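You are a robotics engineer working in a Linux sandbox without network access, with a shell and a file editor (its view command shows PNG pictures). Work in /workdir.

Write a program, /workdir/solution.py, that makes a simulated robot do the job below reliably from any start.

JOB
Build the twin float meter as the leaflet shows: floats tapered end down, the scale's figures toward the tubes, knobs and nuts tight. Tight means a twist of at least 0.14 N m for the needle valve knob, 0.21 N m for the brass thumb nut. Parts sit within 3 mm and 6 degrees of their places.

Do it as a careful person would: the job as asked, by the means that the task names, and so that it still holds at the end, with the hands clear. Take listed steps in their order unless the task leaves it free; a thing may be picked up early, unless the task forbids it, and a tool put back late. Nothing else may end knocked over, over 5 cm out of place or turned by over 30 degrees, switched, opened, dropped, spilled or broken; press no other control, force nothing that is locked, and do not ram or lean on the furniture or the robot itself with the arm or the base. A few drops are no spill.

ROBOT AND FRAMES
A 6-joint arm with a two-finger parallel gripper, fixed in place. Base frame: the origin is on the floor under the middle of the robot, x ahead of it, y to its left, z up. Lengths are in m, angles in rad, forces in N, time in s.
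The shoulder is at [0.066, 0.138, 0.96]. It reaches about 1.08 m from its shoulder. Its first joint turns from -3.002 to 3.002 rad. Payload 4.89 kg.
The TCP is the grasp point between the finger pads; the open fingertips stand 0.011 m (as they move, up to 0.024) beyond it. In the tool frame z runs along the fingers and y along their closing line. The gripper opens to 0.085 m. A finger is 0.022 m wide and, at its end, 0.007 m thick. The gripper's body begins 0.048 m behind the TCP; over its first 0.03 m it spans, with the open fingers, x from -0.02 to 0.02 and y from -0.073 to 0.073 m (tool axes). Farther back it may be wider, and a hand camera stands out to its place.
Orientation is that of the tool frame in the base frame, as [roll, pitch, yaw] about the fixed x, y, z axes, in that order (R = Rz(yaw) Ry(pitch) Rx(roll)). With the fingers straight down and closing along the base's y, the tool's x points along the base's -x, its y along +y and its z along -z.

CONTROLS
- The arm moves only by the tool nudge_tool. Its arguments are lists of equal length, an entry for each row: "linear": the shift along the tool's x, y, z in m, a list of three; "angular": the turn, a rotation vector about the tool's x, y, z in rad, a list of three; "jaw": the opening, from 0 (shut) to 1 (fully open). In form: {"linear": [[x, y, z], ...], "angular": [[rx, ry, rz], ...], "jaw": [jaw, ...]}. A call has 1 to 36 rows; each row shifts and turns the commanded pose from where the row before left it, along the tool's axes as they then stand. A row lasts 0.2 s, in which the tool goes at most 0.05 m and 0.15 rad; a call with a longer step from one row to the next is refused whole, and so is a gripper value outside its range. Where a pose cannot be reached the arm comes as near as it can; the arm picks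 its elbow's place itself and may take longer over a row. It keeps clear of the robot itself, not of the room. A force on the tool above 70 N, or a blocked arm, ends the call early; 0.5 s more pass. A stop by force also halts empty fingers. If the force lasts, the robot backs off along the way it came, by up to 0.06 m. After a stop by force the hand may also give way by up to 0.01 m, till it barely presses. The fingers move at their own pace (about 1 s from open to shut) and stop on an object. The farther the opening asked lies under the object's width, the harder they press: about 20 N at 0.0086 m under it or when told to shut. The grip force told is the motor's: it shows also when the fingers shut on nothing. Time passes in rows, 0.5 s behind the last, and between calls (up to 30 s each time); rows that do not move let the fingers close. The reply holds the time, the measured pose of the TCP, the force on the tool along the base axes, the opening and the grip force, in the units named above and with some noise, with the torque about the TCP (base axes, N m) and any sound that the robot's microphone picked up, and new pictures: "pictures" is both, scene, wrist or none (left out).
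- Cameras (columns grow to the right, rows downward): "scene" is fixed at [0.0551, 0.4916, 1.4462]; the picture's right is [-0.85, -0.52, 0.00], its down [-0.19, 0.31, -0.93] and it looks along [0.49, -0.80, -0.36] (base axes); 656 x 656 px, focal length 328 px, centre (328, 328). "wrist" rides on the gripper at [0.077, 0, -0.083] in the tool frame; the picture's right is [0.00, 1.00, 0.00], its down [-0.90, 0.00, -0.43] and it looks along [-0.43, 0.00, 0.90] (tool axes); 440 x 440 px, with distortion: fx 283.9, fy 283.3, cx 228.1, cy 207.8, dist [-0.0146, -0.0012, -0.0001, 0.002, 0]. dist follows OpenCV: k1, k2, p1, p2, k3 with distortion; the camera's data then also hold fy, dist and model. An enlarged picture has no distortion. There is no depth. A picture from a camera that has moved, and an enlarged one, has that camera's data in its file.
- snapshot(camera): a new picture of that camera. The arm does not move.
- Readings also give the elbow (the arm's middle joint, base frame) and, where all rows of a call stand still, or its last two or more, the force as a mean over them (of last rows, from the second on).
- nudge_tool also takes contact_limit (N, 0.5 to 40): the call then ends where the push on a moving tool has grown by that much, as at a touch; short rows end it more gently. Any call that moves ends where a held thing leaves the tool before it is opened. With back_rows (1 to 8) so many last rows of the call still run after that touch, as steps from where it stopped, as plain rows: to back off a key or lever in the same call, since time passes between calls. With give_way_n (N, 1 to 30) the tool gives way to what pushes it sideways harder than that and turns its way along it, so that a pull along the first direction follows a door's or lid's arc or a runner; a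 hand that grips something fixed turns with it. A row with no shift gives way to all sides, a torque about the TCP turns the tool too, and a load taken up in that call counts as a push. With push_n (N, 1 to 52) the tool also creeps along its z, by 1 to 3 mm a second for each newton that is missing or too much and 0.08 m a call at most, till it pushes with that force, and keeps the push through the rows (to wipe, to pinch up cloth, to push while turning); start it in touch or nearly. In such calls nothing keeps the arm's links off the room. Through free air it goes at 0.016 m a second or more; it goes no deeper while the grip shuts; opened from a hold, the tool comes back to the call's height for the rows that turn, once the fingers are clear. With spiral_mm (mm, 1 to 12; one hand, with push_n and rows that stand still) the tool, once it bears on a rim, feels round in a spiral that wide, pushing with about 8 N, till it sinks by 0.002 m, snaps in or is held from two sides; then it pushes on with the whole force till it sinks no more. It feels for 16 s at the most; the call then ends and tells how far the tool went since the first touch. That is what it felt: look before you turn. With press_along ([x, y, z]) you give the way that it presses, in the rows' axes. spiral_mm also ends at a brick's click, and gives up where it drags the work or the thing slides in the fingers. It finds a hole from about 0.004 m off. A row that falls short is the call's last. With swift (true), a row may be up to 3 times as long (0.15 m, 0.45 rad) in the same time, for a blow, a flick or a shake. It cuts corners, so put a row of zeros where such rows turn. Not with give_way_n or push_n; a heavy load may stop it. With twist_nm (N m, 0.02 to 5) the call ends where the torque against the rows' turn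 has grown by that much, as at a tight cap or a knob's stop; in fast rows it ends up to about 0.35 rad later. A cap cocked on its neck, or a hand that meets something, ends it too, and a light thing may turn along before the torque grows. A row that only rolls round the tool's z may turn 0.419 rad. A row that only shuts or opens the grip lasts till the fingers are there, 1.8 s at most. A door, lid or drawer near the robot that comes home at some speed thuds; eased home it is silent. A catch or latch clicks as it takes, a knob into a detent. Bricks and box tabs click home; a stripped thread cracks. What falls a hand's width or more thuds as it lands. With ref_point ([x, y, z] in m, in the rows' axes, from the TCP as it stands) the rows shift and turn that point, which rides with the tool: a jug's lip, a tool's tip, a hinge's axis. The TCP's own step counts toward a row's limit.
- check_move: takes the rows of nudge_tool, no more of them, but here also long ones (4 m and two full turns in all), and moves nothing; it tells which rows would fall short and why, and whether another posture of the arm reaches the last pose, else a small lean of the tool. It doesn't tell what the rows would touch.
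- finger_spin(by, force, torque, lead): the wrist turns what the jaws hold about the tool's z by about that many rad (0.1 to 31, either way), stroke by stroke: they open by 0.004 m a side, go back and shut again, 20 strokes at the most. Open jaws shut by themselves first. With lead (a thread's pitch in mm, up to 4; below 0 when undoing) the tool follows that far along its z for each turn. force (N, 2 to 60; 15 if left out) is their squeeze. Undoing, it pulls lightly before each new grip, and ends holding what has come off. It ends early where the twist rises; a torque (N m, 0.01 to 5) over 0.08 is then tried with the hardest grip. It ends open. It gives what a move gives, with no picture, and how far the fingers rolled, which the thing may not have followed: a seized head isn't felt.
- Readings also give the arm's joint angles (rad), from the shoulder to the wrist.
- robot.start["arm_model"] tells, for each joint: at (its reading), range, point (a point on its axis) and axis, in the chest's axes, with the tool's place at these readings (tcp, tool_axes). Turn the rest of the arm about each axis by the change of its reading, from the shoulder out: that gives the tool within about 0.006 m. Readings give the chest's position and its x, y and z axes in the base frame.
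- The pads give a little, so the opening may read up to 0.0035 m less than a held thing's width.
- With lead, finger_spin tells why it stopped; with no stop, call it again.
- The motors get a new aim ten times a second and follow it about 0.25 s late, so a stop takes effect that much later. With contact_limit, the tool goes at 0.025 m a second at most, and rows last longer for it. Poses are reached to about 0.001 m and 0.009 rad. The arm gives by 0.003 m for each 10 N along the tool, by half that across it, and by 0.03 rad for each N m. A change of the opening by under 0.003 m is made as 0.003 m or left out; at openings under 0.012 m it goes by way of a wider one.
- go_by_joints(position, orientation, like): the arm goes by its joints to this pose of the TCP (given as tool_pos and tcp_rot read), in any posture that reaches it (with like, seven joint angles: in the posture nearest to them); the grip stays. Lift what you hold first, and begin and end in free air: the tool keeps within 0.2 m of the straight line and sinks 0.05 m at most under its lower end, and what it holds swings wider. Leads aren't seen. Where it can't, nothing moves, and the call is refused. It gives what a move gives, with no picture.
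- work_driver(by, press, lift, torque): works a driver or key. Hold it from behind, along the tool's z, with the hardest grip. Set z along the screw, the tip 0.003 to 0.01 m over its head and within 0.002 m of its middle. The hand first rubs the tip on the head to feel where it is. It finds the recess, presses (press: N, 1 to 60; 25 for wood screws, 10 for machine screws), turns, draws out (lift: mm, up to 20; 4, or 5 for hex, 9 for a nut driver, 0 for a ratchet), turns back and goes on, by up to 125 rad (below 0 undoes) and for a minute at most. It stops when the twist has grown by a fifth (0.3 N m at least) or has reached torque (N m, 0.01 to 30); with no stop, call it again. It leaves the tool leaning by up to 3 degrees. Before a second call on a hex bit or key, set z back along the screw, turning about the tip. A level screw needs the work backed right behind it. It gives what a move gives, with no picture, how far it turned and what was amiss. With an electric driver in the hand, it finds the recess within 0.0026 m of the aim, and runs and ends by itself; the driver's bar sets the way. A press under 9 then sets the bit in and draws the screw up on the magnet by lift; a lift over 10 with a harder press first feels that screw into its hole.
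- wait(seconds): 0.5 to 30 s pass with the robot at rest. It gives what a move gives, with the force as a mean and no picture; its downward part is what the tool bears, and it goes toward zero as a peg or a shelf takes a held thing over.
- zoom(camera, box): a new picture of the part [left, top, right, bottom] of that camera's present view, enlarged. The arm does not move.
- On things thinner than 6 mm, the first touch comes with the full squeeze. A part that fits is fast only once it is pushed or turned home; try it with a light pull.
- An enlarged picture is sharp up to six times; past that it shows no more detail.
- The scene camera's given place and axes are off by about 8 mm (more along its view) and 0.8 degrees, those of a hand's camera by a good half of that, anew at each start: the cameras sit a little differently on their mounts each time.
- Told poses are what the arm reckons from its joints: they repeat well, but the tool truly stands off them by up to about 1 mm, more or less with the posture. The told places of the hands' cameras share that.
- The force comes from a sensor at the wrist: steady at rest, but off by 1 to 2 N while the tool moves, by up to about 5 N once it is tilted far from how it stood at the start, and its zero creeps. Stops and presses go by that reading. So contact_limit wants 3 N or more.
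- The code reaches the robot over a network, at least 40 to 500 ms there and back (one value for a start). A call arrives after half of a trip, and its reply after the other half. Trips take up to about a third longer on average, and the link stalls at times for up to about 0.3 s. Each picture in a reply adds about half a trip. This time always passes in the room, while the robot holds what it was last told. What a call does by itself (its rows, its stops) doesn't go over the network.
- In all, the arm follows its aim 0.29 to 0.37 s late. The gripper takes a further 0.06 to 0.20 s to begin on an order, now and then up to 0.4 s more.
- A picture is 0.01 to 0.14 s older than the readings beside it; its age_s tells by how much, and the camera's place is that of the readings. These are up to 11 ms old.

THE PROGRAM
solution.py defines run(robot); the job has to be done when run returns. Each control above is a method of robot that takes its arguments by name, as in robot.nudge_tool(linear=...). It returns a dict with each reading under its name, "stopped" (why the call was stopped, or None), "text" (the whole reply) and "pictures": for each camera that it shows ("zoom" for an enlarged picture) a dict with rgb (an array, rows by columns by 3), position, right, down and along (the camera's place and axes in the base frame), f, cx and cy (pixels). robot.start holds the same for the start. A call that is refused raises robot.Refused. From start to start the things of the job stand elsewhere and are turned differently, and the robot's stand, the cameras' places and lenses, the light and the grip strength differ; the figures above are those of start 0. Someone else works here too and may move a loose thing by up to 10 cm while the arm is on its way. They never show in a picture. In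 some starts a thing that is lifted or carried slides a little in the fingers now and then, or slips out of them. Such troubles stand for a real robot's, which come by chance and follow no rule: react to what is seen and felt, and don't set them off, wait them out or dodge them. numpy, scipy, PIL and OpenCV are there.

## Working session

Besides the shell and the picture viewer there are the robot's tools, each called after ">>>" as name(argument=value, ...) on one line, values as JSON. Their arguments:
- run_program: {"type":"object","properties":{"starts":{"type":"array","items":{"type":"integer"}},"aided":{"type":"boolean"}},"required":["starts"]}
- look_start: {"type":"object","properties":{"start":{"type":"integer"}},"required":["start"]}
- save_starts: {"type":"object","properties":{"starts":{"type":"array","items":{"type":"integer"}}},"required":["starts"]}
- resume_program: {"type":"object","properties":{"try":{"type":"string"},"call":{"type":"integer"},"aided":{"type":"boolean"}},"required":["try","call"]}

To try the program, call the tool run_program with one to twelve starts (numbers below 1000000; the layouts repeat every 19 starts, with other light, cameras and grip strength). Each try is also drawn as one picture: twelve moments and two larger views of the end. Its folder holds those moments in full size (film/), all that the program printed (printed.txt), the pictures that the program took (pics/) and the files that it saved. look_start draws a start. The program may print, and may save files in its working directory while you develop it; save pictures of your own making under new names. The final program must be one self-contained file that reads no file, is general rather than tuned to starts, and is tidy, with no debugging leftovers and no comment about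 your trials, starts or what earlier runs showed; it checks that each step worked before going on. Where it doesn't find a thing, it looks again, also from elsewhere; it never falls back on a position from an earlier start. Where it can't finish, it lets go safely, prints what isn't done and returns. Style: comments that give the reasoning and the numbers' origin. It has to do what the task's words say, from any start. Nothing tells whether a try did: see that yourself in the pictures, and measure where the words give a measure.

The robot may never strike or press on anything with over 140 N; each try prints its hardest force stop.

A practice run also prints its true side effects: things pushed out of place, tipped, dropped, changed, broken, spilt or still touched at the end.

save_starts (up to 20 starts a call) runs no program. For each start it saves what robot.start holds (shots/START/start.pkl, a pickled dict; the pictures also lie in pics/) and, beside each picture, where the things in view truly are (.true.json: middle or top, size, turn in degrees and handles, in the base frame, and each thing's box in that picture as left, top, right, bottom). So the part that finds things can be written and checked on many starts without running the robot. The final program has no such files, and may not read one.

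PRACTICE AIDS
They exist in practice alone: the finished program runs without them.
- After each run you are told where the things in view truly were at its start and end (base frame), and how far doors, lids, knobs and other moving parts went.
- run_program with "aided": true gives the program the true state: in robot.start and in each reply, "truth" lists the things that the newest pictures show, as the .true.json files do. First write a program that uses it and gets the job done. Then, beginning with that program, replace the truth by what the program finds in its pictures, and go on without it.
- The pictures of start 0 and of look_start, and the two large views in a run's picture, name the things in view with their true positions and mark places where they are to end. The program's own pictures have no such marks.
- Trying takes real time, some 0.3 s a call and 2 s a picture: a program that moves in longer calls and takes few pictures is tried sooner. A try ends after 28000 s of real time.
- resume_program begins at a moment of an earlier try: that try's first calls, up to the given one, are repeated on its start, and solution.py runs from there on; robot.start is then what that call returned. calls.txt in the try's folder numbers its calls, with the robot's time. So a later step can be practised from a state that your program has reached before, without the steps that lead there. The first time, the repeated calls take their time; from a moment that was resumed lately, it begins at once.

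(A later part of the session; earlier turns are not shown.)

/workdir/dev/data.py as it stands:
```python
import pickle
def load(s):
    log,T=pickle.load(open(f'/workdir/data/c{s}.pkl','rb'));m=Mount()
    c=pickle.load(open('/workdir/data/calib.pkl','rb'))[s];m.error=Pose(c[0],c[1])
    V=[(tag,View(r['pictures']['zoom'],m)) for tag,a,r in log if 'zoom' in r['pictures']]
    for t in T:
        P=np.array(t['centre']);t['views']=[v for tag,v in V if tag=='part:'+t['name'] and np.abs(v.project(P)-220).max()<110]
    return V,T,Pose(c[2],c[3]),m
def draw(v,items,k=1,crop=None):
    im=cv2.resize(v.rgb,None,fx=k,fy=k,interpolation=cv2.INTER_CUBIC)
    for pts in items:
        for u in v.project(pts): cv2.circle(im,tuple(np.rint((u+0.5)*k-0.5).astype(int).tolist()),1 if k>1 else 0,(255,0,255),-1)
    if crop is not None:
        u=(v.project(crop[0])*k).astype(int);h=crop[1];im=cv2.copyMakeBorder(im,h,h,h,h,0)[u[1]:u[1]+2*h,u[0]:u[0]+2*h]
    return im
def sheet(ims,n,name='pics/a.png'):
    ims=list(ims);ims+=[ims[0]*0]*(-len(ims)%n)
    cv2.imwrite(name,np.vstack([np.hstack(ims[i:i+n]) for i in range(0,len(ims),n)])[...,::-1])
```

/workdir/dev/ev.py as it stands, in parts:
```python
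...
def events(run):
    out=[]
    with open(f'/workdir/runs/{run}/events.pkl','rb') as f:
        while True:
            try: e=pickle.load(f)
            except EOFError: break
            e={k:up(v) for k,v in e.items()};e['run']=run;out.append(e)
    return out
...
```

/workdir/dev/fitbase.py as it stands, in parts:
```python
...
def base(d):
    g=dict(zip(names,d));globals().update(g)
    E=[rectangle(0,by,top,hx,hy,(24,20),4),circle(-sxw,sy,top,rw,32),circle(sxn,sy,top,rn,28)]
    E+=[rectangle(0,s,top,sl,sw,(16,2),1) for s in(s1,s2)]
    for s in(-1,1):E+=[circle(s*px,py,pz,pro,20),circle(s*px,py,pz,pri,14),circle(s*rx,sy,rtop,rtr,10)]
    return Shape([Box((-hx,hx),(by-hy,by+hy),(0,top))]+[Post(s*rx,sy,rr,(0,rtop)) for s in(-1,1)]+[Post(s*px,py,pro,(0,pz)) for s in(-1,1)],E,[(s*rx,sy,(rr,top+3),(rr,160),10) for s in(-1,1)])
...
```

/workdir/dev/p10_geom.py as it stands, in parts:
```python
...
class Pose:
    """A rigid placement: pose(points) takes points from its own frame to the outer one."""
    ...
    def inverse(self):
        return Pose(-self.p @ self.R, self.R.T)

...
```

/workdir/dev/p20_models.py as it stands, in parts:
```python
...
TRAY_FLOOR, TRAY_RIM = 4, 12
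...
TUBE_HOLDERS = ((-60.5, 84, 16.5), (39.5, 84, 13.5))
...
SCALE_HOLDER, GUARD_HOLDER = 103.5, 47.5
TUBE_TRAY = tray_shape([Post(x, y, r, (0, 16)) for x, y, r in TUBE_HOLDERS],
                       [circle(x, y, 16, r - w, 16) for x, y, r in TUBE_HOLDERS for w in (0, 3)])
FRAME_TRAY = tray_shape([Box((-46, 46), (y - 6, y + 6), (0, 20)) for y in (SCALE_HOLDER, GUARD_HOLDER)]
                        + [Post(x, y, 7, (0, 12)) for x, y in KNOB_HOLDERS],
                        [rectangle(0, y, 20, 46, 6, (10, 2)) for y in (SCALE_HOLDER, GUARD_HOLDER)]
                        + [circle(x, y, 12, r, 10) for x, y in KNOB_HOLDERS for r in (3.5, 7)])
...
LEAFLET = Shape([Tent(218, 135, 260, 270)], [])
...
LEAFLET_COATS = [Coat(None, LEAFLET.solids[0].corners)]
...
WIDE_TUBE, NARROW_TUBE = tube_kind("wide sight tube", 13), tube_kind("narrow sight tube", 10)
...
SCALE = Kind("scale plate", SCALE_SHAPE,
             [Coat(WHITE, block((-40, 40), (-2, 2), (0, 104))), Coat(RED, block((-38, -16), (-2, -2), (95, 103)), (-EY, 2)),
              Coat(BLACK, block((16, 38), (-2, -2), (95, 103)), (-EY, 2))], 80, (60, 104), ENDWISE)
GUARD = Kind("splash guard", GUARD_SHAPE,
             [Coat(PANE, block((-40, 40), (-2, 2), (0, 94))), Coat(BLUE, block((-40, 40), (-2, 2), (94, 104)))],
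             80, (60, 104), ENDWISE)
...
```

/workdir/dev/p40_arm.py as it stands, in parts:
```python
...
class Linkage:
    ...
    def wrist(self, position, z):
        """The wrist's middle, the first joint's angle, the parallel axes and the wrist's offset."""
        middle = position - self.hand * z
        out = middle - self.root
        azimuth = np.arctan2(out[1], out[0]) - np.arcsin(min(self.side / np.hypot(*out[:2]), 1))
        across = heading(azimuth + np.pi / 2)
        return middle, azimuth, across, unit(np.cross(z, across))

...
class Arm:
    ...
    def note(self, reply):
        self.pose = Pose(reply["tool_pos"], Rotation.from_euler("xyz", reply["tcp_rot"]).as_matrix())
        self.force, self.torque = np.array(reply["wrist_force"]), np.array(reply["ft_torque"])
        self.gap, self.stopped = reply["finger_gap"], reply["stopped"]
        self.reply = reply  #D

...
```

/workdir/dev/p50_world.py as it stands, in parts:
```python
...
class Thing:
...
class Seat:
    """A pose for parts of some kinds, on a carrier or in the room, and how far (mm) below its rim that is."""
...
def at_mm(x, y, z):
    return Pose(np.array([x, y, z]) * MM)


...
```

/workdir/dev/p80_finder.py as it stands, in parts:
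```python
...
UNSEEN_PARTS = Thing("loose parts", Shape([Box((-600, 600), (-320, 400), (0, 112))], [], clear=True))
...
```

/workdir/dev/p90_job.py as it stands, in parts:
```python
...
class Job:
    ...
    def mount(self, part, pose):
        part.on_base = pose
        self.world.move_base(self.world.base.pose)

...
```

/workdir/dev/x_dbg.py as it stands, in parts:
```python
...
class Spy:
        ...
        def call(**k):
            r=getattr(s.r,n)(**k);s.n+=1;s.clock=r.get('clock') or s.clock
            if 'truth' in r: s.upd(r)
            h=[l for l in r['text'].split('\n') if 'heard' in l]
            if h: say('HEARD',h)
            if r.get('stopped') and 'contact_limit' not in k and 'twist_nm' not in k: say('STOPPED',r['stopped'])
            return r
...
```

```bash
cd /workdir; awk '/===== scale/{f=1} f' runs/014_start4/log.txt | cut -c1-200 | grep -v "  lower" | head -50; grep -h "mounted" runs/014*/log.txt | awk '{n=$4; $1=$2=$3=$4=""; print n,$0}' | python3 -c "
import sys,re,collections
D=collections.defaultdict(list)
for l in sys.stdin:
    m=re.match(r'(\d)\s+(.*?) q(-?[\d.]+).*, (-?[\d.]+)\]$',l.strip());D[m[2],m[1]].append((float(m[3]),float(m[4])))
for k,v in sorted(D.items()): print(k,sorted(q for q,z in v)[:8],min(z for q,z in v),max(z for q,z in v))"
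```

```text
  1351  500 ===== scale plate
  1351  500 plan seat 0.43 grip [-0.0, -1.6, 98.9] 10 slant 10
  1355  502 hover scale plate q1.62 c0.88 s0.00 e0.74 n75 at [277.0, 16.0, 56.0] tilt 0 [0.1, -0.1, -0.0]
  1362  505 shut 79.9 38.2 [-0.2  0.3  0.5]
  1373  509 inhand 0.87 87 [0.92, 0.22, 0.35, 0.42, 0.36] True [0.5, -0.1, 0.1] [-0.1  0.1  0.1] gap 79.9
  1376  511 inhand 0.92 87 [0.93, 0.23, 0.34, 0.42, 0.4] True [-0.2, 0.0, 0.0] [-0.1  0.  -0. ] gap 79.9
  1389  515 feel [0.0, 0.0, 0.0] above 0.1 off [0.6, 0.1, 0.1]
  1392  516 slot end False [44.2, 0.2, 9.9] [ 0.9  0.8 -0.4]
  1395  517 righted False [-0.8 -0.8 -1. ] [ 0.13 -0.13 -0.03] [3.6, 0.6, 9.7]
  1398  519 slot above -0.0
  1408  525 inspect 2 ['scale plate q1.46 c0.84 s0.00 e0.62 n169 at [280.0, 15.0, 56.0] tilt 0']
  1408  525 plan seat 0.43 grip [-0.0, -1.6, 98.9] 10 slant 10
  1415  527 hover scale plate q1.67 c0.88 s0.00 e0.80 n75 at [280.0, 15.0, 56.0] tilt 0 [-0.3, -0.0, -0.0]
  1421  530 shut 79.9 38.5 [-0.7  0.2  0.3]
  1433  534 inhand 0.92 87 [0.92, 0.24, 0.37, 0.36, 0.36] True [0.1, -0.3, 0.0] [-0.1  0.1 -0.2] gap 79.9
  1435  536 inhand 0.92 86 [0.93, 0.24, 0.3, 0.42, 0.4] True [-0.1, 0.0, 0.0] [0. 0. 0.] gap 79.9
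  1448  540 feel [0.0, 0.0, 0.0] above 0.1 off [0.2, -0.4, 0.1]
  1451  541 slot end False [44.3, 0.3, 9.9] [-0.4  1.7  0.4]
  1454  542 righted False [-0.6 -1.  -0.4] [ 0.02 -0.19 -0.06] [3.2, 0.3, 9.9]
  1458  544 slot above -0.1
  1468  550 inspect 2 ['scale plate q1.46 c0.85 s0.00 e0.61 n169 at [280.0, 15.0, 56.0] tilt 0']
  1468  550 plan seat 0.43 grip [-0.0, -1.6, 98.9] 10 slant 10
  1476  552 hover scale plate q1.74 c0.88 s0.00 e0.86 n75 at [280.0, 16.0, 56.0] tilt 0 [0.1, -0.4, -0.0]
  1482  555 shut 79.9 39.0 [-0.6  0.3  2.9]
  1493  559 inhand 0.9 87 [0.9, 0.22, 0.39, 0.4, 0.4] True [0.2, -0.4, 0.1] [0.  0.1 0.1] gap 79.9
  1495  561 inhand 0.91 87 [0.92, 0.2, 0.35, 0.41, 0.41] True [-0.0, -0.0, 0.0] [ 0.  -0.1 -0. ] gap 79.9
  1509  566 feel [0.0, 0.0, 0.0] above 5.7 off [-0.1, -1.2, 5.7]
  1514  569 feel [0.3, -0.4, -0.0] above 0.0 off [0.6, 0.5, 0.1]
  1517  570 slot end False [44.0, 0.2, 10.0] [0.1 1.1 0.4]
  1520  571 righted False [-0.3 -0.8 -0.2] [ 0.   -0.16 -0.05] [3.5, -0.2, 9.9]
  1524  573 slot above -0.0
  1534  579 inspect 2 ['scale plate q1.48 c0.85 s0.00 e0.63 n169 at [280.0, 15.0, 56.0] tilt 0']
  1534  579 plan seat 0.43 grip [-0.0, -1.6, 98.9] 10 slant 10
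  1540  581 hover scale plate q1.70 c0.88 s0.00 e0.82 n75 at [280.0, 15.0, 56.0] tilt 0 [-0.0, -0.2, -0.0]
  1547  584 shut 79.9 39.2 [-0.4 -0.1  0.9]
  1558  588 inhand 0.89 86 [0.92, 0.23, 0.36, 0.42, 0.24] True [0.5, 0.1, 0.1] [-0.1  0.  -0.2] gap 79.9
  1560  590 inhand 0.87 86 [0.91, 0.22, 0.34, 0.41, 0.4] True [-0.1, -0.1, 0.0] [-0.1 -0.   0. ] gap 79.9
  1574  594 feel [0.0, 0.0, 0.0] above 0.8 off [0.8, -0.1, 0.8]
  1576  595 slot end False [44.1, 0.2, 10.2] [0.4 0.8 0.7]
  1579  596 righted False [-0.5 -0.3  0.2] [ 0.04 -0.12 -0.02] [4.2, 0.3, 10.1]
  1583  598 slot above -0.2
  1593  604 inspect 2 ['scale plate q1.46 c0.85 s0.00 e0.62 n169 at [281.0, 15.0, 56.0] tilt 0']
  1593  604 plan seat 0.43 grip [-0.0, -1.6, 98.9] 10 slant 10
  1600  606 hover scale plate q1.66 c0.87 s0.00 e0.79 n75 at [281.0, 15.0, 56.0] tilt 0 [-0.2, 0.0, -0.0]
  1606  609 shut 79.9 38.8 [-0.3 -0.3  1.1]
  1618  613 inhand 0.88 86 [0.91, 0.22, 0.36, 0.41, 0.39] True [-0.2, -0.3, 0.0] [-0.1  0.  -0. ] gap 79.9
  1620  615 inhand 0.88 87 [0.92, 0.25, 0.3, 0.33, 0.41] True [0.2, -0.1, 0.1] [-0.  0. -0.] gap 79.9
  1634  619 feel [0.0, 0.0, 0.0] above -0.6 off [0.5, 0.8, -0.5]
  1637  620 slot end False [44.1, 0.0, 9.8] [-0.5  1.1  0.5]
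  1639  621 righted False [-1.1  0.6 -0.5] [ 0.06 -0.07 -0.05] [3.7, 0.4, 9.5]
('brass thumb nut', '1') [1.02, 1.27, 1.36, 1.45, 1.52, 1.54, 1.59, 1.6] -1.7 6.3
('brass thumb nut', '2') [0.15, 1.49, 1.53, 1.53, 1.54, 1.55, 1.56, 1.56] -1.3 7.5
('head block', '1') [1.29, 1.3, 1.34, 1.57] -1.3 0.2
('head block', '2') [1.03, 1.45, 1.45, 1.64] -0.7 0.5
('narrow float', '1') [0.83, 0.96, 1.09, 1.18, 1.24, 1.28] -1.6 1.7
('narrow float', '2') [0.87, 0.9, 0.98, 1.0, 1.01, 1.08] -0.9 1.5
('narrow float stop', '1') [1.0, 1.6, 1.66, 1.67, 1.67, 1.68] 0.1 0.7
('narrow float stop', '2') [1.68, 1.69, 1.71, 1.71, 1.71, 1.74] -0.1 1.0
('narrow sight tube', '1') [0.9, 0.92, 0.99, 1.02, 1.08, 1.13] -1.2 1.1
('narrow sight tube', '2') [1.31, 1.31, 1.34, 1.4, 1.41, 1.41] 0.1 0.9
('narrow tube bush', '1') [1.63, 1.65, 1.69, 1.7, 1.7, 1.78] -0.5 0.7
('narrow tube bush', '2') [1.61, 1.65, 1.65, 1.67, 1.67, 1.68] -0.3 0.7
('needle valve knob', '1') [1.44, 1.59, 1.6, 1.61, 1.62, 1.62, 1.62, 1.63] 0.2 1.5
('needle valve knob', '2') [1.52, 1.56, 1.57, 1.58, 1.62, 1.63, 1.65, 1.65] -0.0 1.1
('scale plate', '1') [0.48, 0.72, 0.8, 0.81, 0.95] -0.4 0.4
('scale plate', '2') [0.39, 0.39, 0.44, 0.46, 0.5, 0.63] -0.1 0.5
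('splash guard', '1') [1.3, 1.38, 1.45, 1.63] -0.6 -0.0
('splash guard', '2') [1.22, 1.23, 1.34, 1.39] -0.6 0.6
('wide float', '1') [1.17, 1.23, 1.24, 1.25, 1.27, 1.33] -2.9 1.4
('wide float', '2') [0.47, 0.64, 0.75, 0.84, 0.87, 0.91, 0.94] -0.6 79.5
('wide float stop', '1') [1.5, 1.57, 1.64, 1.65, 1.68, 1.68] -0.3 1.2
('wide float stop', '2') [1.65, 1.67, 1.69, 1.7, 1.72, 1.74] -0.2 0.6
('wide sight tube', '1') [0.99, 1.12, 1.2, 1.2, 1.27, 1.31] -0.7 1.5
('wide sight tube', '2') [1.26, 1.27, 1.33, 1.37, 1.42, 1.43] 0.0 0.8
('wide tube bush', '1') [1.64, 1.69, 1.74, 1.74, 1.78, 1.81] -0.4 0.6
('wide tube bush', '2') [1.67, 1.7, 1.7, 1.72, 1.72, 1.72] -0.2 0.6
```

```bash
cd /workdir; sed -n '152,156p;527,531p' runs/014_start0/calls.txt; ls shots | tr '\n' ' '; python3 - <<'E'
import pickle
s=pickle.load(open('/workdir/shots/0/start.pkl','rb'));print(s.keys(), s['pictures']['wrist'].keys())
E
cat > dev/mkresume.py <<'E'
# mkresume.py run call [call...] -> dev/x_state.py : world states for resume_program
import sys,pickle,base64,zlib,numpy as np
run=sys.argv[1];start=int(run.split('start')[1])
E=[]
with open(f'/workdir/runs/{run}/events.pkl','rb') as f:
    while True:
        try: E.append(pickle.load(f))
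        except EOFError: break
s=pickle.load(open(f'/workdir/shots/{start}/start.pkl','rb'));s.pop('truth',None)
for p in s['pictures'].values(): p['rgb']=np.zeros_like(p['rgb'])
sv=[e for e in E if e['tag']=='survey'][0]
clock={int(l.split()[0]):float(l.split()[1]) for l in open(f'/workdir/runs/{run}/calls.txt') if l[0].isdigit()}
S={clock[int(n)]:[e for e in E if e['n']<=int(n) and e['views']][-1] for n in sys.argv[2:]}
blob=base64.b64encode(zlib.compress(pickle.dumps((s,sv['bench'],sv['outline'],S)))).decode()
open('/workdir/dev/x_state.py','w').write('''
import base64,zlib
_START,_BENCH,_OUTLINE,_STATES=pickle.loads(zlib.decompress(base64.b64decode(%r)))
def _up(x): return Pose(x[1],x[2])
def restore(robot):
    robot=Spy(robot);now=robot.wait(seconds=0.5);robot.start=_START
    job=Job(robot);w=job.world;w.arm.note(now);w.arm.aim=w.arm.pose;w.arm.opening=w.arm.gap
    e=_STATES[min(_STATES,key=lambda t:abs(t-now['clock']))]
    job.finder.bench=UNSEEN_PARTS.pose=_up(_BENCH);job.finder.outline=_OUTLINE
    job.finder.eyes.mount.error=_up(e['mount'][0]);job.finder.eyes.mount.gain=e['mount'][1]
    for name,tube,pose,mounted in e['things']:
        pose=_up(pose)
        if name=='meter base': w.base.pose=pose
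        elif name=='leaflet': w.things.append(Thing(name,LEAFLET,pose,LEAFLET_COATS))
        elif name=='tray':
            t=Thing(name,TUBE_TRAY if tube else FRAME_TRAY,pose);w.things.append(t)
            w.holders+=[Seat([kind], at_mm(x, y, TRAY_FLOOR), t, 12) for kind, (x, y, _) in zip((WIDE_TUBE, NARROW_TUBE), TUBE_HOLDERS)] if tube else [Seat([SCALE, GUARD], at_mm(0, y, TRAY_FLOOR), t, 16) for y in (SCALE_HOLDER, GUARD_HOLDER)]
        elif any(p.name==name for p in w.parts):
            p=[p for p in w.parts if p.name==name and p.pose is None][0];p.pose=pose
            if mounted: p.on_base=w.base.pose.inverse()@pose;job.done+=1
    return job
'''%blob)
print(list(S),len(blob))
E
python3 dev/mkresume.py 014_start0 154 529; grep -n "truth" -m3 dev/data.py; python3 -c "
import json,glob;print(json.load(open(glob.glob('/workdir/shots/0/pics/*wrist.true.json')[0]))[0] if isinstance(json.load(open(glob.glob('/workdir/shots/0/pics/*wrist.true.json')[0])),list) else 0)"
```

```text
152 463.6 s nudge_tool
153 473.1 s nudge_tool
154 483.1 s nudge_tool
155 493.1 s nudge_tool
156 495.9 s nudge_tool
527 1399.0 s zoom
528 1403.3 s nudge_tool
529 1403.5 s zoom
530 1410.5 s nudge_tool
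531 1412.2 s nudge_tool
0 1 10 11 12 13 14 15 16 17 18 2 3 4 5 6 7 8 9 dict_keys(['stopped', 'text', 'clock', 'tool_pos', 'tcp_rot', 'wrist_force', 'ft_torque', 'finger_gap', 'grip_force', 'joint angles', 'elbow', 'chest position', 'chest axes', 'pictures', 'arm_model']) dict_keys(['position', 'right', 'down', 'along', 'f', 'cx', 'cy', 'fy', 'dist', 'model', 'age_s', 'rgb'])
[483.1, 1403.5] 10576
0
```

```bash
cd /workdir; ls dev; wc -l dev/p*.py dev/x_*.py; cat dev/p88_screwing.py
```

```text
base0.py
build.py
collect.py
data.py
ev.py
fitbase.py
fitparts.py
lib.py
mkresume.py
mont.py
old
p10_geom.py
p20_models.py
p30_vision.py
p40_arm.py
p50_world.py
p60_grips.py
p65_recognise.py
p70_eyes.py
p75_fixtures.py
p80_finder.py
p85_hands.py
p88_screwing.py
p90_job.py
summ.py
t1.py
t10.py
t11.py
t12.py
t13.py
t14.py
t15.py
t16.py
t17.py
t18.py
t19.py
t2.py
t3.py
t4.py
t5.py
t6.py
t7.py
t8.py
t9.py
u1.py
u2.py
u3.py
v1.py
v2.py
v3.py
v4.py
v5.py
v6.py
v7.py
w1.py
w2.py
x1.py
x2.py
x_common.py
x_dbg.py
x_exam.py
x_short.py
x_state.py
   263 dev/p10_geom.py
   215 dev/p20_models.py
   249 dev/p30_vision.py
   168 dev/p40_arm.py
   179 dev/p50_world.py
   140 dev/p60_grips.py
   223 dev/p65_recognise.py
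    51 dev/p70_eyes.py
    95 dev/p75_fixtures.py
   236 dev/p80_finder.py
   242 dev/p85_hands.py
   118 dev/p88_screwing.py
   121 dev/p90_job.py
    87 dev/x_common.py
    59 dev/x_dbg.py
     5 dev/x_exam.py
     4 dev/x_short.py
    21 dev/x_state.py
  2476 total


# ------------------------------------------------------------------ screwing

class Thread:
    """How far (mm) a part goes down from its first touch, at which pitch, and the twist (N m) that is
    tight. `tips` is a height of the fingertips over the bench at which the pads cover it all the way."""

    def __init__(self, travel, pitch, twist, tips):
        self.travel, self.twist, self.tips = travel * MM, twist, tips * MM
        self.turning = 2 * np.pi * travel / pitch


THREADS = {KNOB: Thread(5.9, 0.66, 0.14, 58), NUT: Thread(8, 1.3, 0.21, 171.5)}


class Screwing:
    """Runs a knob or a nut down and tightens it, in strokes as wide as the room beside the rods allows."""
    ROLL = 0.41  # rad a row, just under the arm's limit
    SIDE_STIFFNESS = 5000  # N/m, of the hand across its axis

    def __init__(self, hands, part):
        self.hands, self.world, self.arm, self.part = hands, hands.world, hands.arm, part
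        self.thread, self.width = THREADS[part.kind], part.kind.width
        self.gap = self.width + 8 * MM
        self.low, self.high = self.window()
        self.rest_force, self.rest_twist, self.turned = np.zeros(3), 0.0, 0.0

    def stance(self, roll):
        height = self.world.bench_height + self.thread.tips + fingertip(self.width)
        return self.arm.linkage.rolled(np.r_[self.part.pose.p[:2], height], -EZ, roll)

    def window(self):
        """The widest range of the last joint, up to 2.4 rad, in which the hand keeps 3 mm clear."""
        balls = swept_balls(round(self.gap / MM), round(self.width / MM))
        obstacles, rolls = self.world.obstacles(self.part), np.arange(-2.9, 2.91, 0.04)
        runs = [list(run) for clear, run in itertools.groupby(
            rolls, lambda roll: self.world.clearance(self.stance(roll), balls, obstacles) > 3 * MM) if clear]
        if not runs:
            raise NoWay("there is no room to turn it")
        run = max(runs, key=lambda run: min(run[-1] - run[0], 2.4) - 0.03 * abs(np.mean(run)))
        half = min(run[-1] - run[0], 2.4) / 2
        middle = np.clip(0, run[0] + half, run[-1] - half)
        return middle - half, middle + half

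    def rolling(self, by, stride, gap):
        count = int(abs(by) / stride) + 1
        return [(STILL, by / count * EZ, gap)] * count

    def regrip(self, back):
        """Rows that open, go back and shut. They also yield to the side force of the last grip:
        the base is loose, and about 10 N would drag it."""
        side = (self.arm.force - self.rest_force) * [1, 1, 0]
        centring = (np.linalg.norm(side) > 1.5) * 0.6 * side / self.SIDE_STIFFNESS @ self.arm.aim.R
        return ([(STILL, STILL, self.gap), (centring, STILL, self.gap)] + self.rolling(-back, self.ROLL, self.gap)
                + [(STILL, STILL, self.gap), (STILL, STILL, 0)])

    def twist(self):
        """The twist on the part after a stroke, while the fingers still hold it."""
        say("stroke", round(self.turned / 2 / np.pi, 2), (self.arm.stopped or "")[:70], self.arm.force.round(1), self.arm.torque.round(2), mm(self.arm.gap), self.arm.reply["grip_force"], round(self.arm.linkage.roll(self.arm.pose), 2), mm(self.arm.pose.p - self.part.pose.p), heard(self.arm))  #D
        if not self.hands.holds(self.part):
            self.arm.set_gap(max(self.gap, self.arm.gap + 4 * MM))
            raise Trouble("it isn't between the fingers")
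        return self.arm.torque[2] - self.rest_twist

    def run_down(self, turning):
        """Quick strokes, as many to a call as fit, up to a total turning. False if the twist rises first."""
        sweep, most = self.high - self.low, 1
        while self.turned < turning:
            rows = self.regrip(sweep) + self.rolling(sweep, self.ROLL, 0) + [(STILL, STILL, 0)] * 2
            again = [(STILL, spin, gap) for _, spin, gap in rows]
            count = min(most, int((turning - self.turned) / sweep) + 1)
            if not self.arm.send(rows + again * (count - 1)):
                raise Trouble(f"a stroke was stopped: {self.arm.stopped}")
            self.turned, most = self.turned + count * sweep, self.arm.ROWS // len(rows)
            if self.twist() > self.thread.twist / 2:
                return False
        return True

    def has_caught(self):
        """A light pull tells whether the thread holds."""
        held = self.arm.aim
        self.arm.line(held.shifted(3 * MM * EZ), 0.001, contact_limit=TOUCH - 1)
        caught = self.arm.pose.p[2] - held.p[2] < 2 * MM
        say("pull", caught, bool(self.arm.stopped), mm(self.arm.pose.p - held.p), self.arm.force.round(1))  #D
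        self.arm.line(held, 0.002)
        return caught

    def wring(self):
        """A slow stroke that stops at half as much again as the twist asked for. True if it got tight."""
        self.arm.send(self.regrip(self.arm.linkage.roll(self.arm.aim) - self.low))
        free = self.arm.send(self.rolling(self.high - self.low, 0.08, 0) + [(STILL, STILL, 0)] * 2,
                             twist_nm=1.5 * self.thread.twist)
        self.turned += self.arm.linkage.roll(self.arm.pose) - self.low
        return self.twist() > 1.2 * self.thread.twist or not free

    def run(self):
        world, arm, thread = self.world, self.arm, self.thread
        world.travel(self.stance(self.high).shifted(STANDOFF * EZ), self.gap)
        if not self.hands.finder.fit_base(self.hands.eyes.zoom(world.base.pose((0, -0.01, 0.04)), 0.2)):
            self.hands.finder.find_base()
            world.travel(self.stance(self.high).shifted(STANDOFF * EZ), self.gap)
        say("window", round(self.low, 2), round(self.high, 2))  #D
        arm.follow([self.stance(self.high).shifted(STANDOFF * EZ)], rest=0)
        if not arm.line(self.stance(self.high), 0.005, contact_limit=TOUCH + 1):
            raise Trouble("the fingers met something on the way down")
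        self.rest_force, self.rest_twist = arm.force, arm.torque[2]
        if self.run_down(np.pi) and not self.has_caught():
            world.held, world.in_hand = self.part, arm.pose.inverse() @ self.part.pose
            raise Trouble("its thread didn't catch")
        self.run_down(thread.turning - 1.5 * np.pi)  #FULL
        tight = 0
        while tight < 2 and self.turned < 1.5 * thread.turning:
            tight = tight + 1 if self.wring() else 0
        arm.set_gap(self.gap)
        arm.rise(STANDOFF)
        if tight < 2:
            raise Trouble("it doesn't get tight")
```

```bash
cd /workdir; cat dev/p90_job.py; cat dev/x_dbg.py; cat dev/build.py
```

```text
# ------------------------------------------------------------------- the job

class Step:
    """A part's place on the base (mm): the height of its foot when it is let go, how far below the
    rim that is, and how much farther it then drops or is screwed down."""

    def __init__(self, kind, x, y, z, depth, drop=0):
        self.kind, self.release, self.depth = kind, at_mm(x, y, z), depth
        self.end = self.release.shifted(-(THREADS[kind].travel if kind in THREADS else drop * MM) * EZ)


# In the leaflet's order; the wide tube is on the left. The heights were felt out with the parts.
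STEPS = ([Step(KNOB, s * PORT_X, PORT_Y, 46.7, 2.6) for s in (-1, 1)]
         + [Step(kind, s * SOCKET_X, TUBE_LINE, *heights)
            for kinds, heights in (((WIDE_BUSH, NARROW_BUSH), (32, 8)), ((WIDE_TUBE, NARROW_TUBE), (40, 10)),
                                   ((WIDE_FLOAT, NARROW_FLOAT), (132, 8, 92)), ((WIDE_STOP, NARROW_STOP), (132, 8)))
            for s, kind in zip((-1, 1), kinds)]
         + [Step(SCALE, 0, BACK_SLOT, 24, 16), Step(GUARD, 0, FRONT_SLOT, 24, 16), Step(HEAD, 0, TUBE_LINE, 152, 32)]
         + [Step(NUT, s * ROD_X, TUBE_LINE, 175.9, 8) for s in (-1, 1)])

TOLERANCE = 3 * MM


class Job:
    ROUNDS = 12  # moves and new attempts for one part

    def __init__(self, robot):
        self.world = World(robot)
        self.world.parts = [Part(step.kind) for step in STEPS]
        self.finder = Finder(self.world)
        self.hands = Hands(self.world, self.finder)
        self.done = 0

    def mount(self, part, pose):
        part.on_base = pose
        self.world.move_base(self.world.base.pose)

    def glance(self, part, step):
        """Whether the part shows at its end place, from where the hand is."""
        end = self.world.base.pose @ step.end
        view = self.finder.eyes.zoom(end(part.shape.middle), part.shape.size + 0.03)
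        keep("check", self.world, views=[view], part=part.name, pose=end)  #D
        pose = self.finder.mounted_pose([view], part, [end])
        return pose is not None and pose.p[2] - end.p[2] < TOLERANCE

    def examine(self, part, step):
        """How far above its end place close looks from two sides show the part; infinite if they don't show it."""
        self.finder.find_base()
        end = self.world.base.pose @ step.end
        way = step.release.p[2] + step.depth * MM - step.end.p[2]
        views = []
        for aside in (0.6, -0.6):
            with contextlib.suppress(NoWay):
                views.append(self.finder.eyes.look(end(part.shape.middle) + way / 2 * EZ, part.shape.size + way + 0.03,
                                                   self.finder.front + aside, 0.8, 0.32))
        keep("examine", self.world, views=views, part=part.name, pose=end)  #D
        pose = self.finder.mounted_pose(views, part, [end.shifted(up * EZ) for up in np.arange(0, way + 3 * MM, 5 * MM)])
        return np.inf if pose is None else pose.p[2] - end.p[2]

    def locate(self, part, step, last_seen):
        """Finds a part anew. If it was lost at its seat, it may have gone in, wholly or part of the way."""
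        end = self.world.base.pose @ step.end
        near = last_seen is not None and np.linalg.norm((last_seen - end.p)[:2]) < 0.04
        above = self.examine(part, step) if near else np.inf
        if above < TOLERANCE + (THREADS[part.kind].travel if part.kind in THREADS else 0):
            self.mount(part, step.end)
        elif np.isfinite(above):
            part.pose = self.world.base.pose @ step.end.shifted(above * EZ)
        elif not self.finder.find(part, last_seen):
            raise Trouble("it wasn't found")

    def finish(self, part, step):
        if part.kind in THREADS:
            self.mount(part, step.release)
            Screwing(self.hands, part).run()
        self.mount(part, step.end)
        if not self.glance(part, step) and self.examine(part, step) > TOLERANCE:
            raise Trouble("it isn't seen in its place")

    def fit_part(self, step):
        world, seat = self.world, Seat([step.kind], step.release, self.world.base, step.depth)
        part = min((p for p in world.parts if p.kind is step.kind and p.on_base is None),
                   key=lambda p: np.inf if p.pose is None else np.linalg.norm(p.middle - seat.pose.p))
        last_seen, complaint = None, "it took too many moves"
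        for _ in range(self.ROUNDS):
            if part.pose is None:
                self.locate(part, step, last_seen)
            try:
                if part.on_base is not None or self.hands.advance(part, seat):
                    return self.finish(part, step)
                last_seen = part.middle
            except Trouble as trouble:
                complaint = str(trouble)
                print(f"{part.name}: {complaint}")
                say("TROUBLE", complaint, heard(world.arm))  #D
                part.on_base = None
                last_seen = self.hands.recover(part)
            part.pose = None
        raise Trouble(complaint)

    def run(self):
        self.finder.find_fixtures()
        report(self)  #D
        for step in STEPS:
            say("=====", step.kind.name)  #D
            self.fit_part(step)
            self.done += 1


def run(robot):
    robot = Spy(robot)  #D
    job = Job(robot)
    try:
        job.run()
    except (Trouble, robot.Refused) as trouble:
        print(f"Stopped: {trouble}.")
        print("Not done: " + ", ".join(step.kind.name for step in STEPS[job.done:]))
    job.world.arm.rise(0.08)
    finale(job)  #D
import pickle, traceback, time
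SPY=[None]
def say(*a):
    with open('log.txt','a') as f: print(f'{SPY[0].clock:6.0f} {SPY[0].n:4d}' if SPY[0] else '',*a,file=f)
def mm(v): return np.round(np.asarray(v)/MM,1).tolist()
def heard(arm): return [l for l in arm.reply['text'].split('\n') if 'heard' in l]
def show(f,bench): return f"{f.kind.name} q{f.quality:.2f} c{f.cover:.2f} s{f.spill:.2f} e{f.support:.2f} n{f.points} at {np.round(bench.local(f.middle)/MM).tolist()} tilt {np.degrees(angle(f.pose.axis,EZ)):.0f}"
def _pk(x): return ('pose',x.p,x.R) if isinstance(x,Pose) else x
def keep(tag,world,views=(),**k):
    d=dict(tag=tag,n=SPY[0].n,tool=_pk(world.arm.pose),gap=world.arm.gap,held=world.held and world.held.name,in_hand=_pk(world.in_hand),
      things=[(t.name,'tube' if t.shape is TUBE_TRAY else '',_pk(t.pose),getattr(t,'on_base',None) is not None) for t in [world.base]+world.things+world.parts if t.pose is not None],
      views=[(v.number,_pk(v.told),v.f,v.centre,_pk(v.tool),v.gap) for v in views],mount=views and (_pk(views[0].mount.error),views[0].mount.gain),**{a:_pk(b) for a,b in k.items()})
    with open('events.pkl','ab') as f: pickle.dump(d,f)
class Spy:
    def __init__(s,robot):
        s.r=robot;s.start=robot.start;s.Refused=robot.Refused;s.T={};s.upd(robot.start);s.n=0;s.clock=0;SPY[0]=s
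    def upd(s,r):
        for t in r.get('truth',[]) or []:
            for k in list(s.T):
                if k[0]==t['name'] and (np.linalg.norm(np.subtract(k[1],t['centre']))<0.02 or not any(w in k[0] for w in('knob','nut'))): del s.T[k]
            s.T[(t['name'],tuple(t['centre']))]=t
        s.last=r.get('truth') or []
    def __getattr__(s,n):
        def call(**k):
            r=getattr(s.r,n)(**k);s.n+=1;s.clock=r.get('clock') or s.clock
            if 'truth' in r: s.upd(r)
            h=[l for l in r['text'].split('\n') if 'heard' in l]
            if h: say('HEARD',h)
            if r.get('stopped') and 'contact_limit' not in k and 'twist_nm' not in k: say('STOPPED',r['stopped'])
            return r
        return call
_zoom=Eyes.zoom
def zoom(self,target,span):
    v=_zoom(self,target,span);v.number=SPY[0].n;v.tool=self.arm.pose;v.gap=self.arm.gap;return v
Eyes.zoom=zoom
_sort=Finder.sort_out
def sort_out(self,views):
    keep('survey',self.world,views=views,bench=self.bench,outline=self.outline);_sort(self,views)
Finder.sort_out=sort_out
def report(job):
    T=list(SPY[0].T.values())
    for p in [job.world.base]+job.world.things+job.world.parts:
        if p.pose is None: say('MISSING',p.name);continue
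        c=[t for t in T if p.name in t['name']]
        if c:
            t=min(c,key=lambda t:np.linalg.norm(t['centre']-p.middle));e=(p.middle-t['centre'])[:2 if not isinstance(p,Part) else 3]
            tl=np.degrees(angle(p.pose.axis,EZ))
            say('found',p.name,mm(e),round(tl),t['tilt'],'WRONG' if np.linalg.norm(e)>0.003 or abs(tl-t['tilt'])>9 else '')
def finale(job):
    w=job.world;say('DONE',job.done,'cpu',round(time.process_time()))
    if w.base.pose is not None and w.held is None:
        try:
            for az in (0.5,-0.5): v=job.finder.eyes.look(w.base.pose([0,0,0.1]),0.25,job.finder.front+az,0.9,0.4);keep('final',w,views=[v])
        except Trouble as e: say(e)
        for t in SPY[0].last: say('end',t['name'],mm(w.base.pose.local(t['centre'])),t['foot_top_z'],t['tilt'])
_run=run
def run(robot):
    try: _run(robot)
    except Exception: say(traceback.format_exc());print(traceback.format_exc()[-600:])
# build.py final | build.py [extras]
import sys,glob,re
src=''.join(open(p).read() for p in sorted(glob.glob('/workdir/dev/p[0-9][0-9]_*.py')))
if sys.argv[1:]==['final']:
    src=''.join(l for l in src.splitlines(True) if not l.rstrip().endswith('#D')).replace('  #FULL','')
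else: src+=''.join('\n\n'+open(e).read() for e in ['/workdir/dev/x_dbg.py']+sys.argv[1:])
open('/workdir/solution.py','w').write(src)
compile(src,'solution.py','exec');print(len(src.splitlines()),'lines')
```

```bash
cd /workdir; cat dev/p85_hands.py
```

```text
# ------------------------------------------------------------------ handling

TOUCH = 4.0  # N: a light touch that is still well above the sensor's noise in motion
HOVER = 10 * MM

# Where to try again (mm) when a part meets the rim. Round holes have about 1.3 mm of play and
# chamfer; a slot has 0.3 mm and no chamfer, but only the way across it matters at first.
ROUND_TRIES = [np.zeros(3)] + [1.8 * MM * heading(np.radians(a)) for a in (0, 180, 60, 240, 120, 300)]
SLOT_TRIES = [y * MM * EY for y in (0, 0.45, -0.45, 0, 0.9, -0.9, 0.2, -0.2, 1.35, -1.35, 0.7, -0.7, 1.8, -1.8, 2.3, -2.3)]


class Hands:
    """Takes parts up and puts them into seats, by sight and then by feel."""

    def __init__(self, world, finder):
        self.world, self.arm, self.finder, self.eyes = world, world.arm, finder, finder.eyes

    def holds(self, part):
        # The pads give, so the opening reads up to 3.5 mm under the width.
        return -3.5 * MM < self.arm.gap - part.kind.width < 2 * MM

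    def check_hold(self):
        if not self.holds(self.world.held):
            raise Trouble("it slipped out of the fingers")

    def stopovers(self, part):
        """Where a part may be put down to be taken anew: upright if possible, else lying, else as it is."""
        kind, spot = part.kind, self.finder.free_spot(part)
        holders = [holder for holder in self.world.holders if kind.plate and kind in holder.kinds
                   and all(other.distance(holder.pose((0, 0, 0.05))) > 3 * MM for other in self.world.standing(part))]
        seats = [Seat([kind], holder.local @ level_pose((0, 0, 0), yaw), holder.carrier, holder.depth / MM)
                 for holder in holders for yaw in (0, np.pi)]
        level = turn(self.finder.bench.yaw * EZ)
        ways = [] if kind.plate else [level]
        if kind.turned:
            ways += [level @ turn(yaw * EZ) @ turn(np.pi / 2 * EX) for yaw in np.radians((90, 270, 0, 180))]
        if kind.plate:
            face_up = turn(-np.sign(-part.pose.R[2, 1] or 1) * np.pi / 2 * EX)
            ways += [level @ turn(yaw * EZ) @ face_up for yaw in np.radians((90, 270, 0, 180))]
        else:
            ways.append(part.pose.R)
        poses = [rest(self.world, kind, Pose(spot - R @ kind.shape.middle, R)) for R in ways]
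        return seats + [Seat([kind], pose) for pose in poses]

    def advance(self, part, seat):
        """Takes a part to its seat or, if no good grip suits both ends, a stage nearer. True if it is in."""
        stopovers = self.stopovers(part)
        useful = list(itertools.takewhile(
            lambda s: np.linalg.norm(s.pose.p - part.pose.p) > 0.03 or angle(s.pose.axis, part.pose.axis) > 0.4, stopovers))
        # A move that costs 6 has a weak grip and passes within a millimetre or two of several things.
        for goal, limit in [(seat, 6)] + [(stopover, np.inf) for stopover in useful] + [(seat, np.inf)]:
            move = plan_move(self.world, part, goal.pose, limit)
            if move.take is not None:
                break
        else:
            raise NoWay("there is no room to take it")
        say("plan", "seat" if goal is seat else stopovers.index(goal), round(move.cost, 2), "grip", mm(move.grip.tool.p), round(np.degrees(angle(move.grip.tool.axis, -EZ))), "slant", round(np.degrees(angle(move.take.pose.axis, -EZ))))  #D
        self.pick(part, move)
        for goal in [goal] + stopovers:
            with contextlib.suppress(NoWay):
                self.deliver(goal)
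                return goal is seat
        raise Trouble("there is no room to put it down")

    def pick(self, part, move):
        world, arm, kind = self.world, self.arm, part.kind
        part.pose = move.start
        world.travel(move.take.pose.shifted(STANDOFF * EZ), move.take.gap)
        view = self.eyes.zoom(part.middle, kind.shape.size + 0.025)
        seen = Finding(Evidence([view], world.standing(part)), [view], kind, part.pose,
                       (0, 0, 1e3, 1e4, 1e4, 1e4 * kind.turned), 4)
        say("hover", show(seen, self.finder.bench), mm(seen.middle - part.middle))  #D
        keep("hover", world, views=[view], part=part.name, pose=part.pose)  #D
        if seen.quality < 0.6 * SURE[kind.paint] or np.linalg.norm(seen.middle - part.middle) > 5 * MM:
            raise Trouble("it isn't where it was seen")
        take, part.pose = seen.pose @ part.pose.inverse() @ move.take.pose, seen.pose
        arm.follow([take.shifted(STANDOFF * EZ)], rest=0)
        if not arm.line(take, 0.005, contact_limit=TOUCH + 1):
            raise Trouble("the fingers met something on the way down")
        arm.set_gap(0)
        say("shut", mm(arm.gap), arm.reply["grip_force"], arm.force)  #D
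        if not self.holds(part):
            shut = arm.gap
            arm.set_gap(max(move.take.gap, shut + 4 * MM))
            raise Trouble(f"the fingers shut to {shut / MM:.0f} mm")
        # The pads have pushed the part to their middle and set it square between them.
        tool = part.pose.inverse() @ arm.pose
        closing = unit(tool.R[:, 1] * [1, 1, 0]) if kind.turned else np.round(tool.R[:, 1])
        tool = tool.turned(swing(tool.R[:, 1], closing), tool.p)
        world.held, world.in_hand = part, tool.shifted(-closing * (closing @ tool.p)).inverse()
        arm.rise(STANDOFF)
        self.check_hold()
        if not kind.plate:
            self.look_in_hand()

    def look_in_hand(self):
        """Corrects the held part's pose in the fingers. False if it has slid noticeably."""
        world, part, tool = self.world, self.world.held, self.arm.pose
        self.check_hold()
        shape, was = part.shape, tool @ world.in_hand
        view = self.eyes.zoom(was(shape.middle), shape.size + 0.012)
        others = [(thing.shape, thing.pose) for thing in world.standing() if thing.distance(was(shape.middle)) < 0.1]
        # One picture tells little of depth and tilt, so the pose as gripped counts, unless another fits far better.
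        fit = Fit([view], shape, was, (2, 2, 1.5, 1, 1, 0.8, 0.6), (1, 0.2, 8, 60, 40, 20), others, axes=tool.R)
        slid = [Fit([view], shape, was.turned(lean * tool.R[:, 1], tool.p), (4, 3, 2, 2, 1.5, 1, 1, 0.8, 0.6),
                    (0, 0.2, 0, 20, 0, 10), others, 6, tool.R) for lean in (0, -0.12, 0.12, -0.3, 0.3)]
        best = max([fit] + slid, key=lambda f: f.support + 0.1 * (f is fit))
        say("inhand", round(fit.support, 2), fit.points, [round(f.support, 2) for f in slid], best is fit, mm(tool.local(best.pose.p) - world.in_hand.p), np.degrees(turn_vector(best.pose.R @ was.R.T) @ tool.R).round(1), "gap", mm(self.arm.gap))  #D
        keep("inhand", world, views=[view], part=part.name, pose=was, fit=best.pose)  #D
        part.pose, world.in_hand = best.pose, tool.inverse() @ best.pose
        return np.linalg.norm(best.pose(part.kind.hull) - was(part.kind.hull), axis=1).max() < 2.5 * MM

    def deliver(self, seat):
        """Brings the held part into a seat, and lets go only once it is in."""
        world, arm, part = self.world, self.arm, self.world.held
        slotted = part.kind.plate and seat.depth > 0
        keeps_face = np.array([True, False]) if part.kind.plate else True
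        for _ in range(5):
            stance = best_stance(world, Grip(part.kind, world.in_hand.inverse()), seat.pose, world.obstacles(), keeps_face)
            if stance.pose is None:
                raise NoWay("there is no room for the hand")
            hover = stance.pose.shifted((seat.depth + HOVER) * EZ)
            # Before the lines of a slot a plate's edges are easily mistaken, so it is looked at elsewhere.
            world.travel(self.over_bench(hover) if slotted else hover)
            if not self.look_in_hand():
                continue
            if slotted:
                world.travel(hover)
            if seat.carrier is world.base:
                before = seat.pose
                view = self.eyes.zoom(world.base.pose((0, -0.01, 0.04)), 0.2)
                keep("base", world, views=[view])  #D
                if not self.finder.fit_base(view):
                    self.finder.find_base()
                if np.linalg.norm(seat.pose.p - before.p) > 3 * MM:
                    continue
            home = self.homing(seat.pose)
            if self.slot_in(home, seat) if slotted else self.feel_in(home, seat.depth, ROUND_TRIES):
                if part.kind in THREADS and seat.carrier is world.base:
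                    self.start_thread(seat.pose.p)
                part.pose = arm.pose @ world.in_hand
                arm.set_gap(stance.gap)
                world.held = None
                arm.rise(STANDOFF)
                return
        raise Trouble("it doesn't go into its place")

    def over_bench(self, pose):
        """The tool's pose shifted to where the held part hangs low over the bare bench, if there is room."""
        world = self.world
        shift = self.finder.free_spot(world.held) - (pose @ world.in_hand).p
        poses = (pose.shifted(shift + height * EZ) for height in np.arange(0.025, 0.2, 0.025))
        return next((p for p in poses if world.clearance(p, world.moving_balls(), world.obstacles()) > 10 * MM), pose)

    def homing(self, goal):
        """The tool's pose, nearest to its present one, at which the held part is at a goal."""
        now = self.arm.aim @ self.world.in_hand
        if self.world.held.kind.turned:
            R = turn(swing(now.axis, goal.axis)) @ now.R
        else:
            R = max(goal.R, goal.R @ turn(np.pi * EZ), key=lambda R: np.trace(R @ now.R.T))
        return Pose(goal.p, R) @ self.world.in_hand.inverse()

    def lower(self, height, force=TOUCH):
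        """Lowers the held part till it rests, or the TCP is at a height. After each stop the arm
        starts anew from where it is, so it follows a chamfer."""
        arm = self.arm
        for _ in range(8):
            before = arm.pose.p[2]
            free = arm.line(arm.aim.shifted((height - arm.aim.p[2]) * EZ), 0.002, contact_limit=force)
            say("  lower", free, mm(arm.pose.p[2] - height), arm.force.round(1), arm.torque.round(2), mm(arm.pose.p - arm.aim.p))  #D
            self.check_hold()
            if free or before - arm.pose.p[2] < 0.7 * MM:
                return

    def feel_in(self, home, depth, tries, beyond=3 * MM):
        """Lowers the part at places round the tool's pose `home`, till it sinks below the rim."""
        arm = self.arm
        for offset in tries:
            arm.line(home.shifted(offset + (depth + 4 * MM) * EZ), 0.01, rest=1)
            self.lower(home.p[2] - beyond)
            if 3 * MM < arm.pose.p[2] - home.p[2] < depth - 8 * MM:
                # It is in, but binds on a long way down, as the head does on the rods.
                self.lower(home.p[2] - beyond, 2 * TOUCH)
            say("feel", mm(offset), "above", mm(self.arm.pose.p[2] - home.p[2]), "off", mm((self.arm.pose @ self.world.in_hand).p - (home @ self.world.in_hand).p))  #D
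            if arm.pose.p[2] - home.p[2] < max(depth / 2, depth - 8 * MM, 3 * MM):
                return True
            arm.rise(home.p[2] + depth + 4 * MM - arm.aim.p[2])
        return False

    def slot_in(self, home, seat):
        """Feeds a plate in by one corner, draws that to the slot's end, and rights the plate about it.

        So only the way across the slot has to be found; its walls then turn the plate square.
        """
        arm, slot, dip, inset = self.arm, seat.pose, 6 * MM, 3 * MM
        along, lift = slot.R[:, 0], seat.depth - dip
        corner = slot((40 * MM, 0, lift))
        tip = 0.11 * slot.R[:, 1]  # this keeps the other corner 2.8 mm above the rim
        tipped = home.shifted(lift * EZ).turned(tip, corner).shifted(-inset * along)
        if not self.feel_in(tipped, dip, [slot.R @ offset for offset in SLOT_TRIES], beyond=0):
            return False
        arm.line(arm.aim.shifted(2.5 * inset * along), 0.001, contact_limit=TOUCH - 1)
        corner = (arm.aim @ tipped.inverse())(corner - inset * along)
        say("slot end", bool(arm.stopped), mm(slot.local(corner)), arm.force.round(1))  #D
        start = arm.aim
        arm.follow([start.turned(-t * tip, corner) for t in np.arange(1, 9) / 8], contact_limit=2 * TOUCH)
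        say("righted", bool(arm.stopped), arm.force.round(1), arm.torque.round(2), mm(slot.local((arm.pose @ self.world.in_hand).p)))  #D
        self.lower(home.p[2] - 3 * MM)
        say("slot above", mm(arm.pose.p[2] - home.p[2]))  #D
        if arm.pose.p[2] - home.p[2] < seat.depth / 2:
            return True
        arm.rise(seat.depth)
        return False

    def start_thread(self, centre):
        """A first bit of a turn makes the thread catch, so that the part can't topple when it is let go."""
        world, arm = self.world, self.arm
        balls, obstacles = swept_balls(round(world.held.kind.width / MM) + 11, round(arm.gap / MM)), world.obstacles()
        poses = (arm.aim.turned(-a * EZ, centre) for a in np.arange(0.08, 0.5, 0.08))
        arm.follow(list(itertools.takewhile(lambda pose: world.clearance(pose, balls, obstacles) > 2 * MM, poses)))
        say("start thread", arm.force.round(1), arm.torque.round(2))  #D

    def recover(self, part):
        """After a trouble, leaves the hand empty and clear. Gives the place where the part was last seen."""
        world, arm = self.world, self.arm
        if world.held is part and self.holds(part):
            arm.rise(STANDOFF)
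            for stopover in self.stopovers(part):
                if world.held is part and self.holds(part):
                    with contextlib.suppress(Trouble):
                        self.deliver(stopover)
        if world.held is part:
            part.pose = arm.pose @ world.in_hand
            if self.holds(part):
                self.lower(world.bench_height)
                arm.set_gap(arm.gap + 6 * MM)
            world.held = None
        arm.rise(STANDOFF)
        return np.r_[part.middle[:2], min(part.middle[2], world.floor(part.middle) + part.shape.size / 3)]
```

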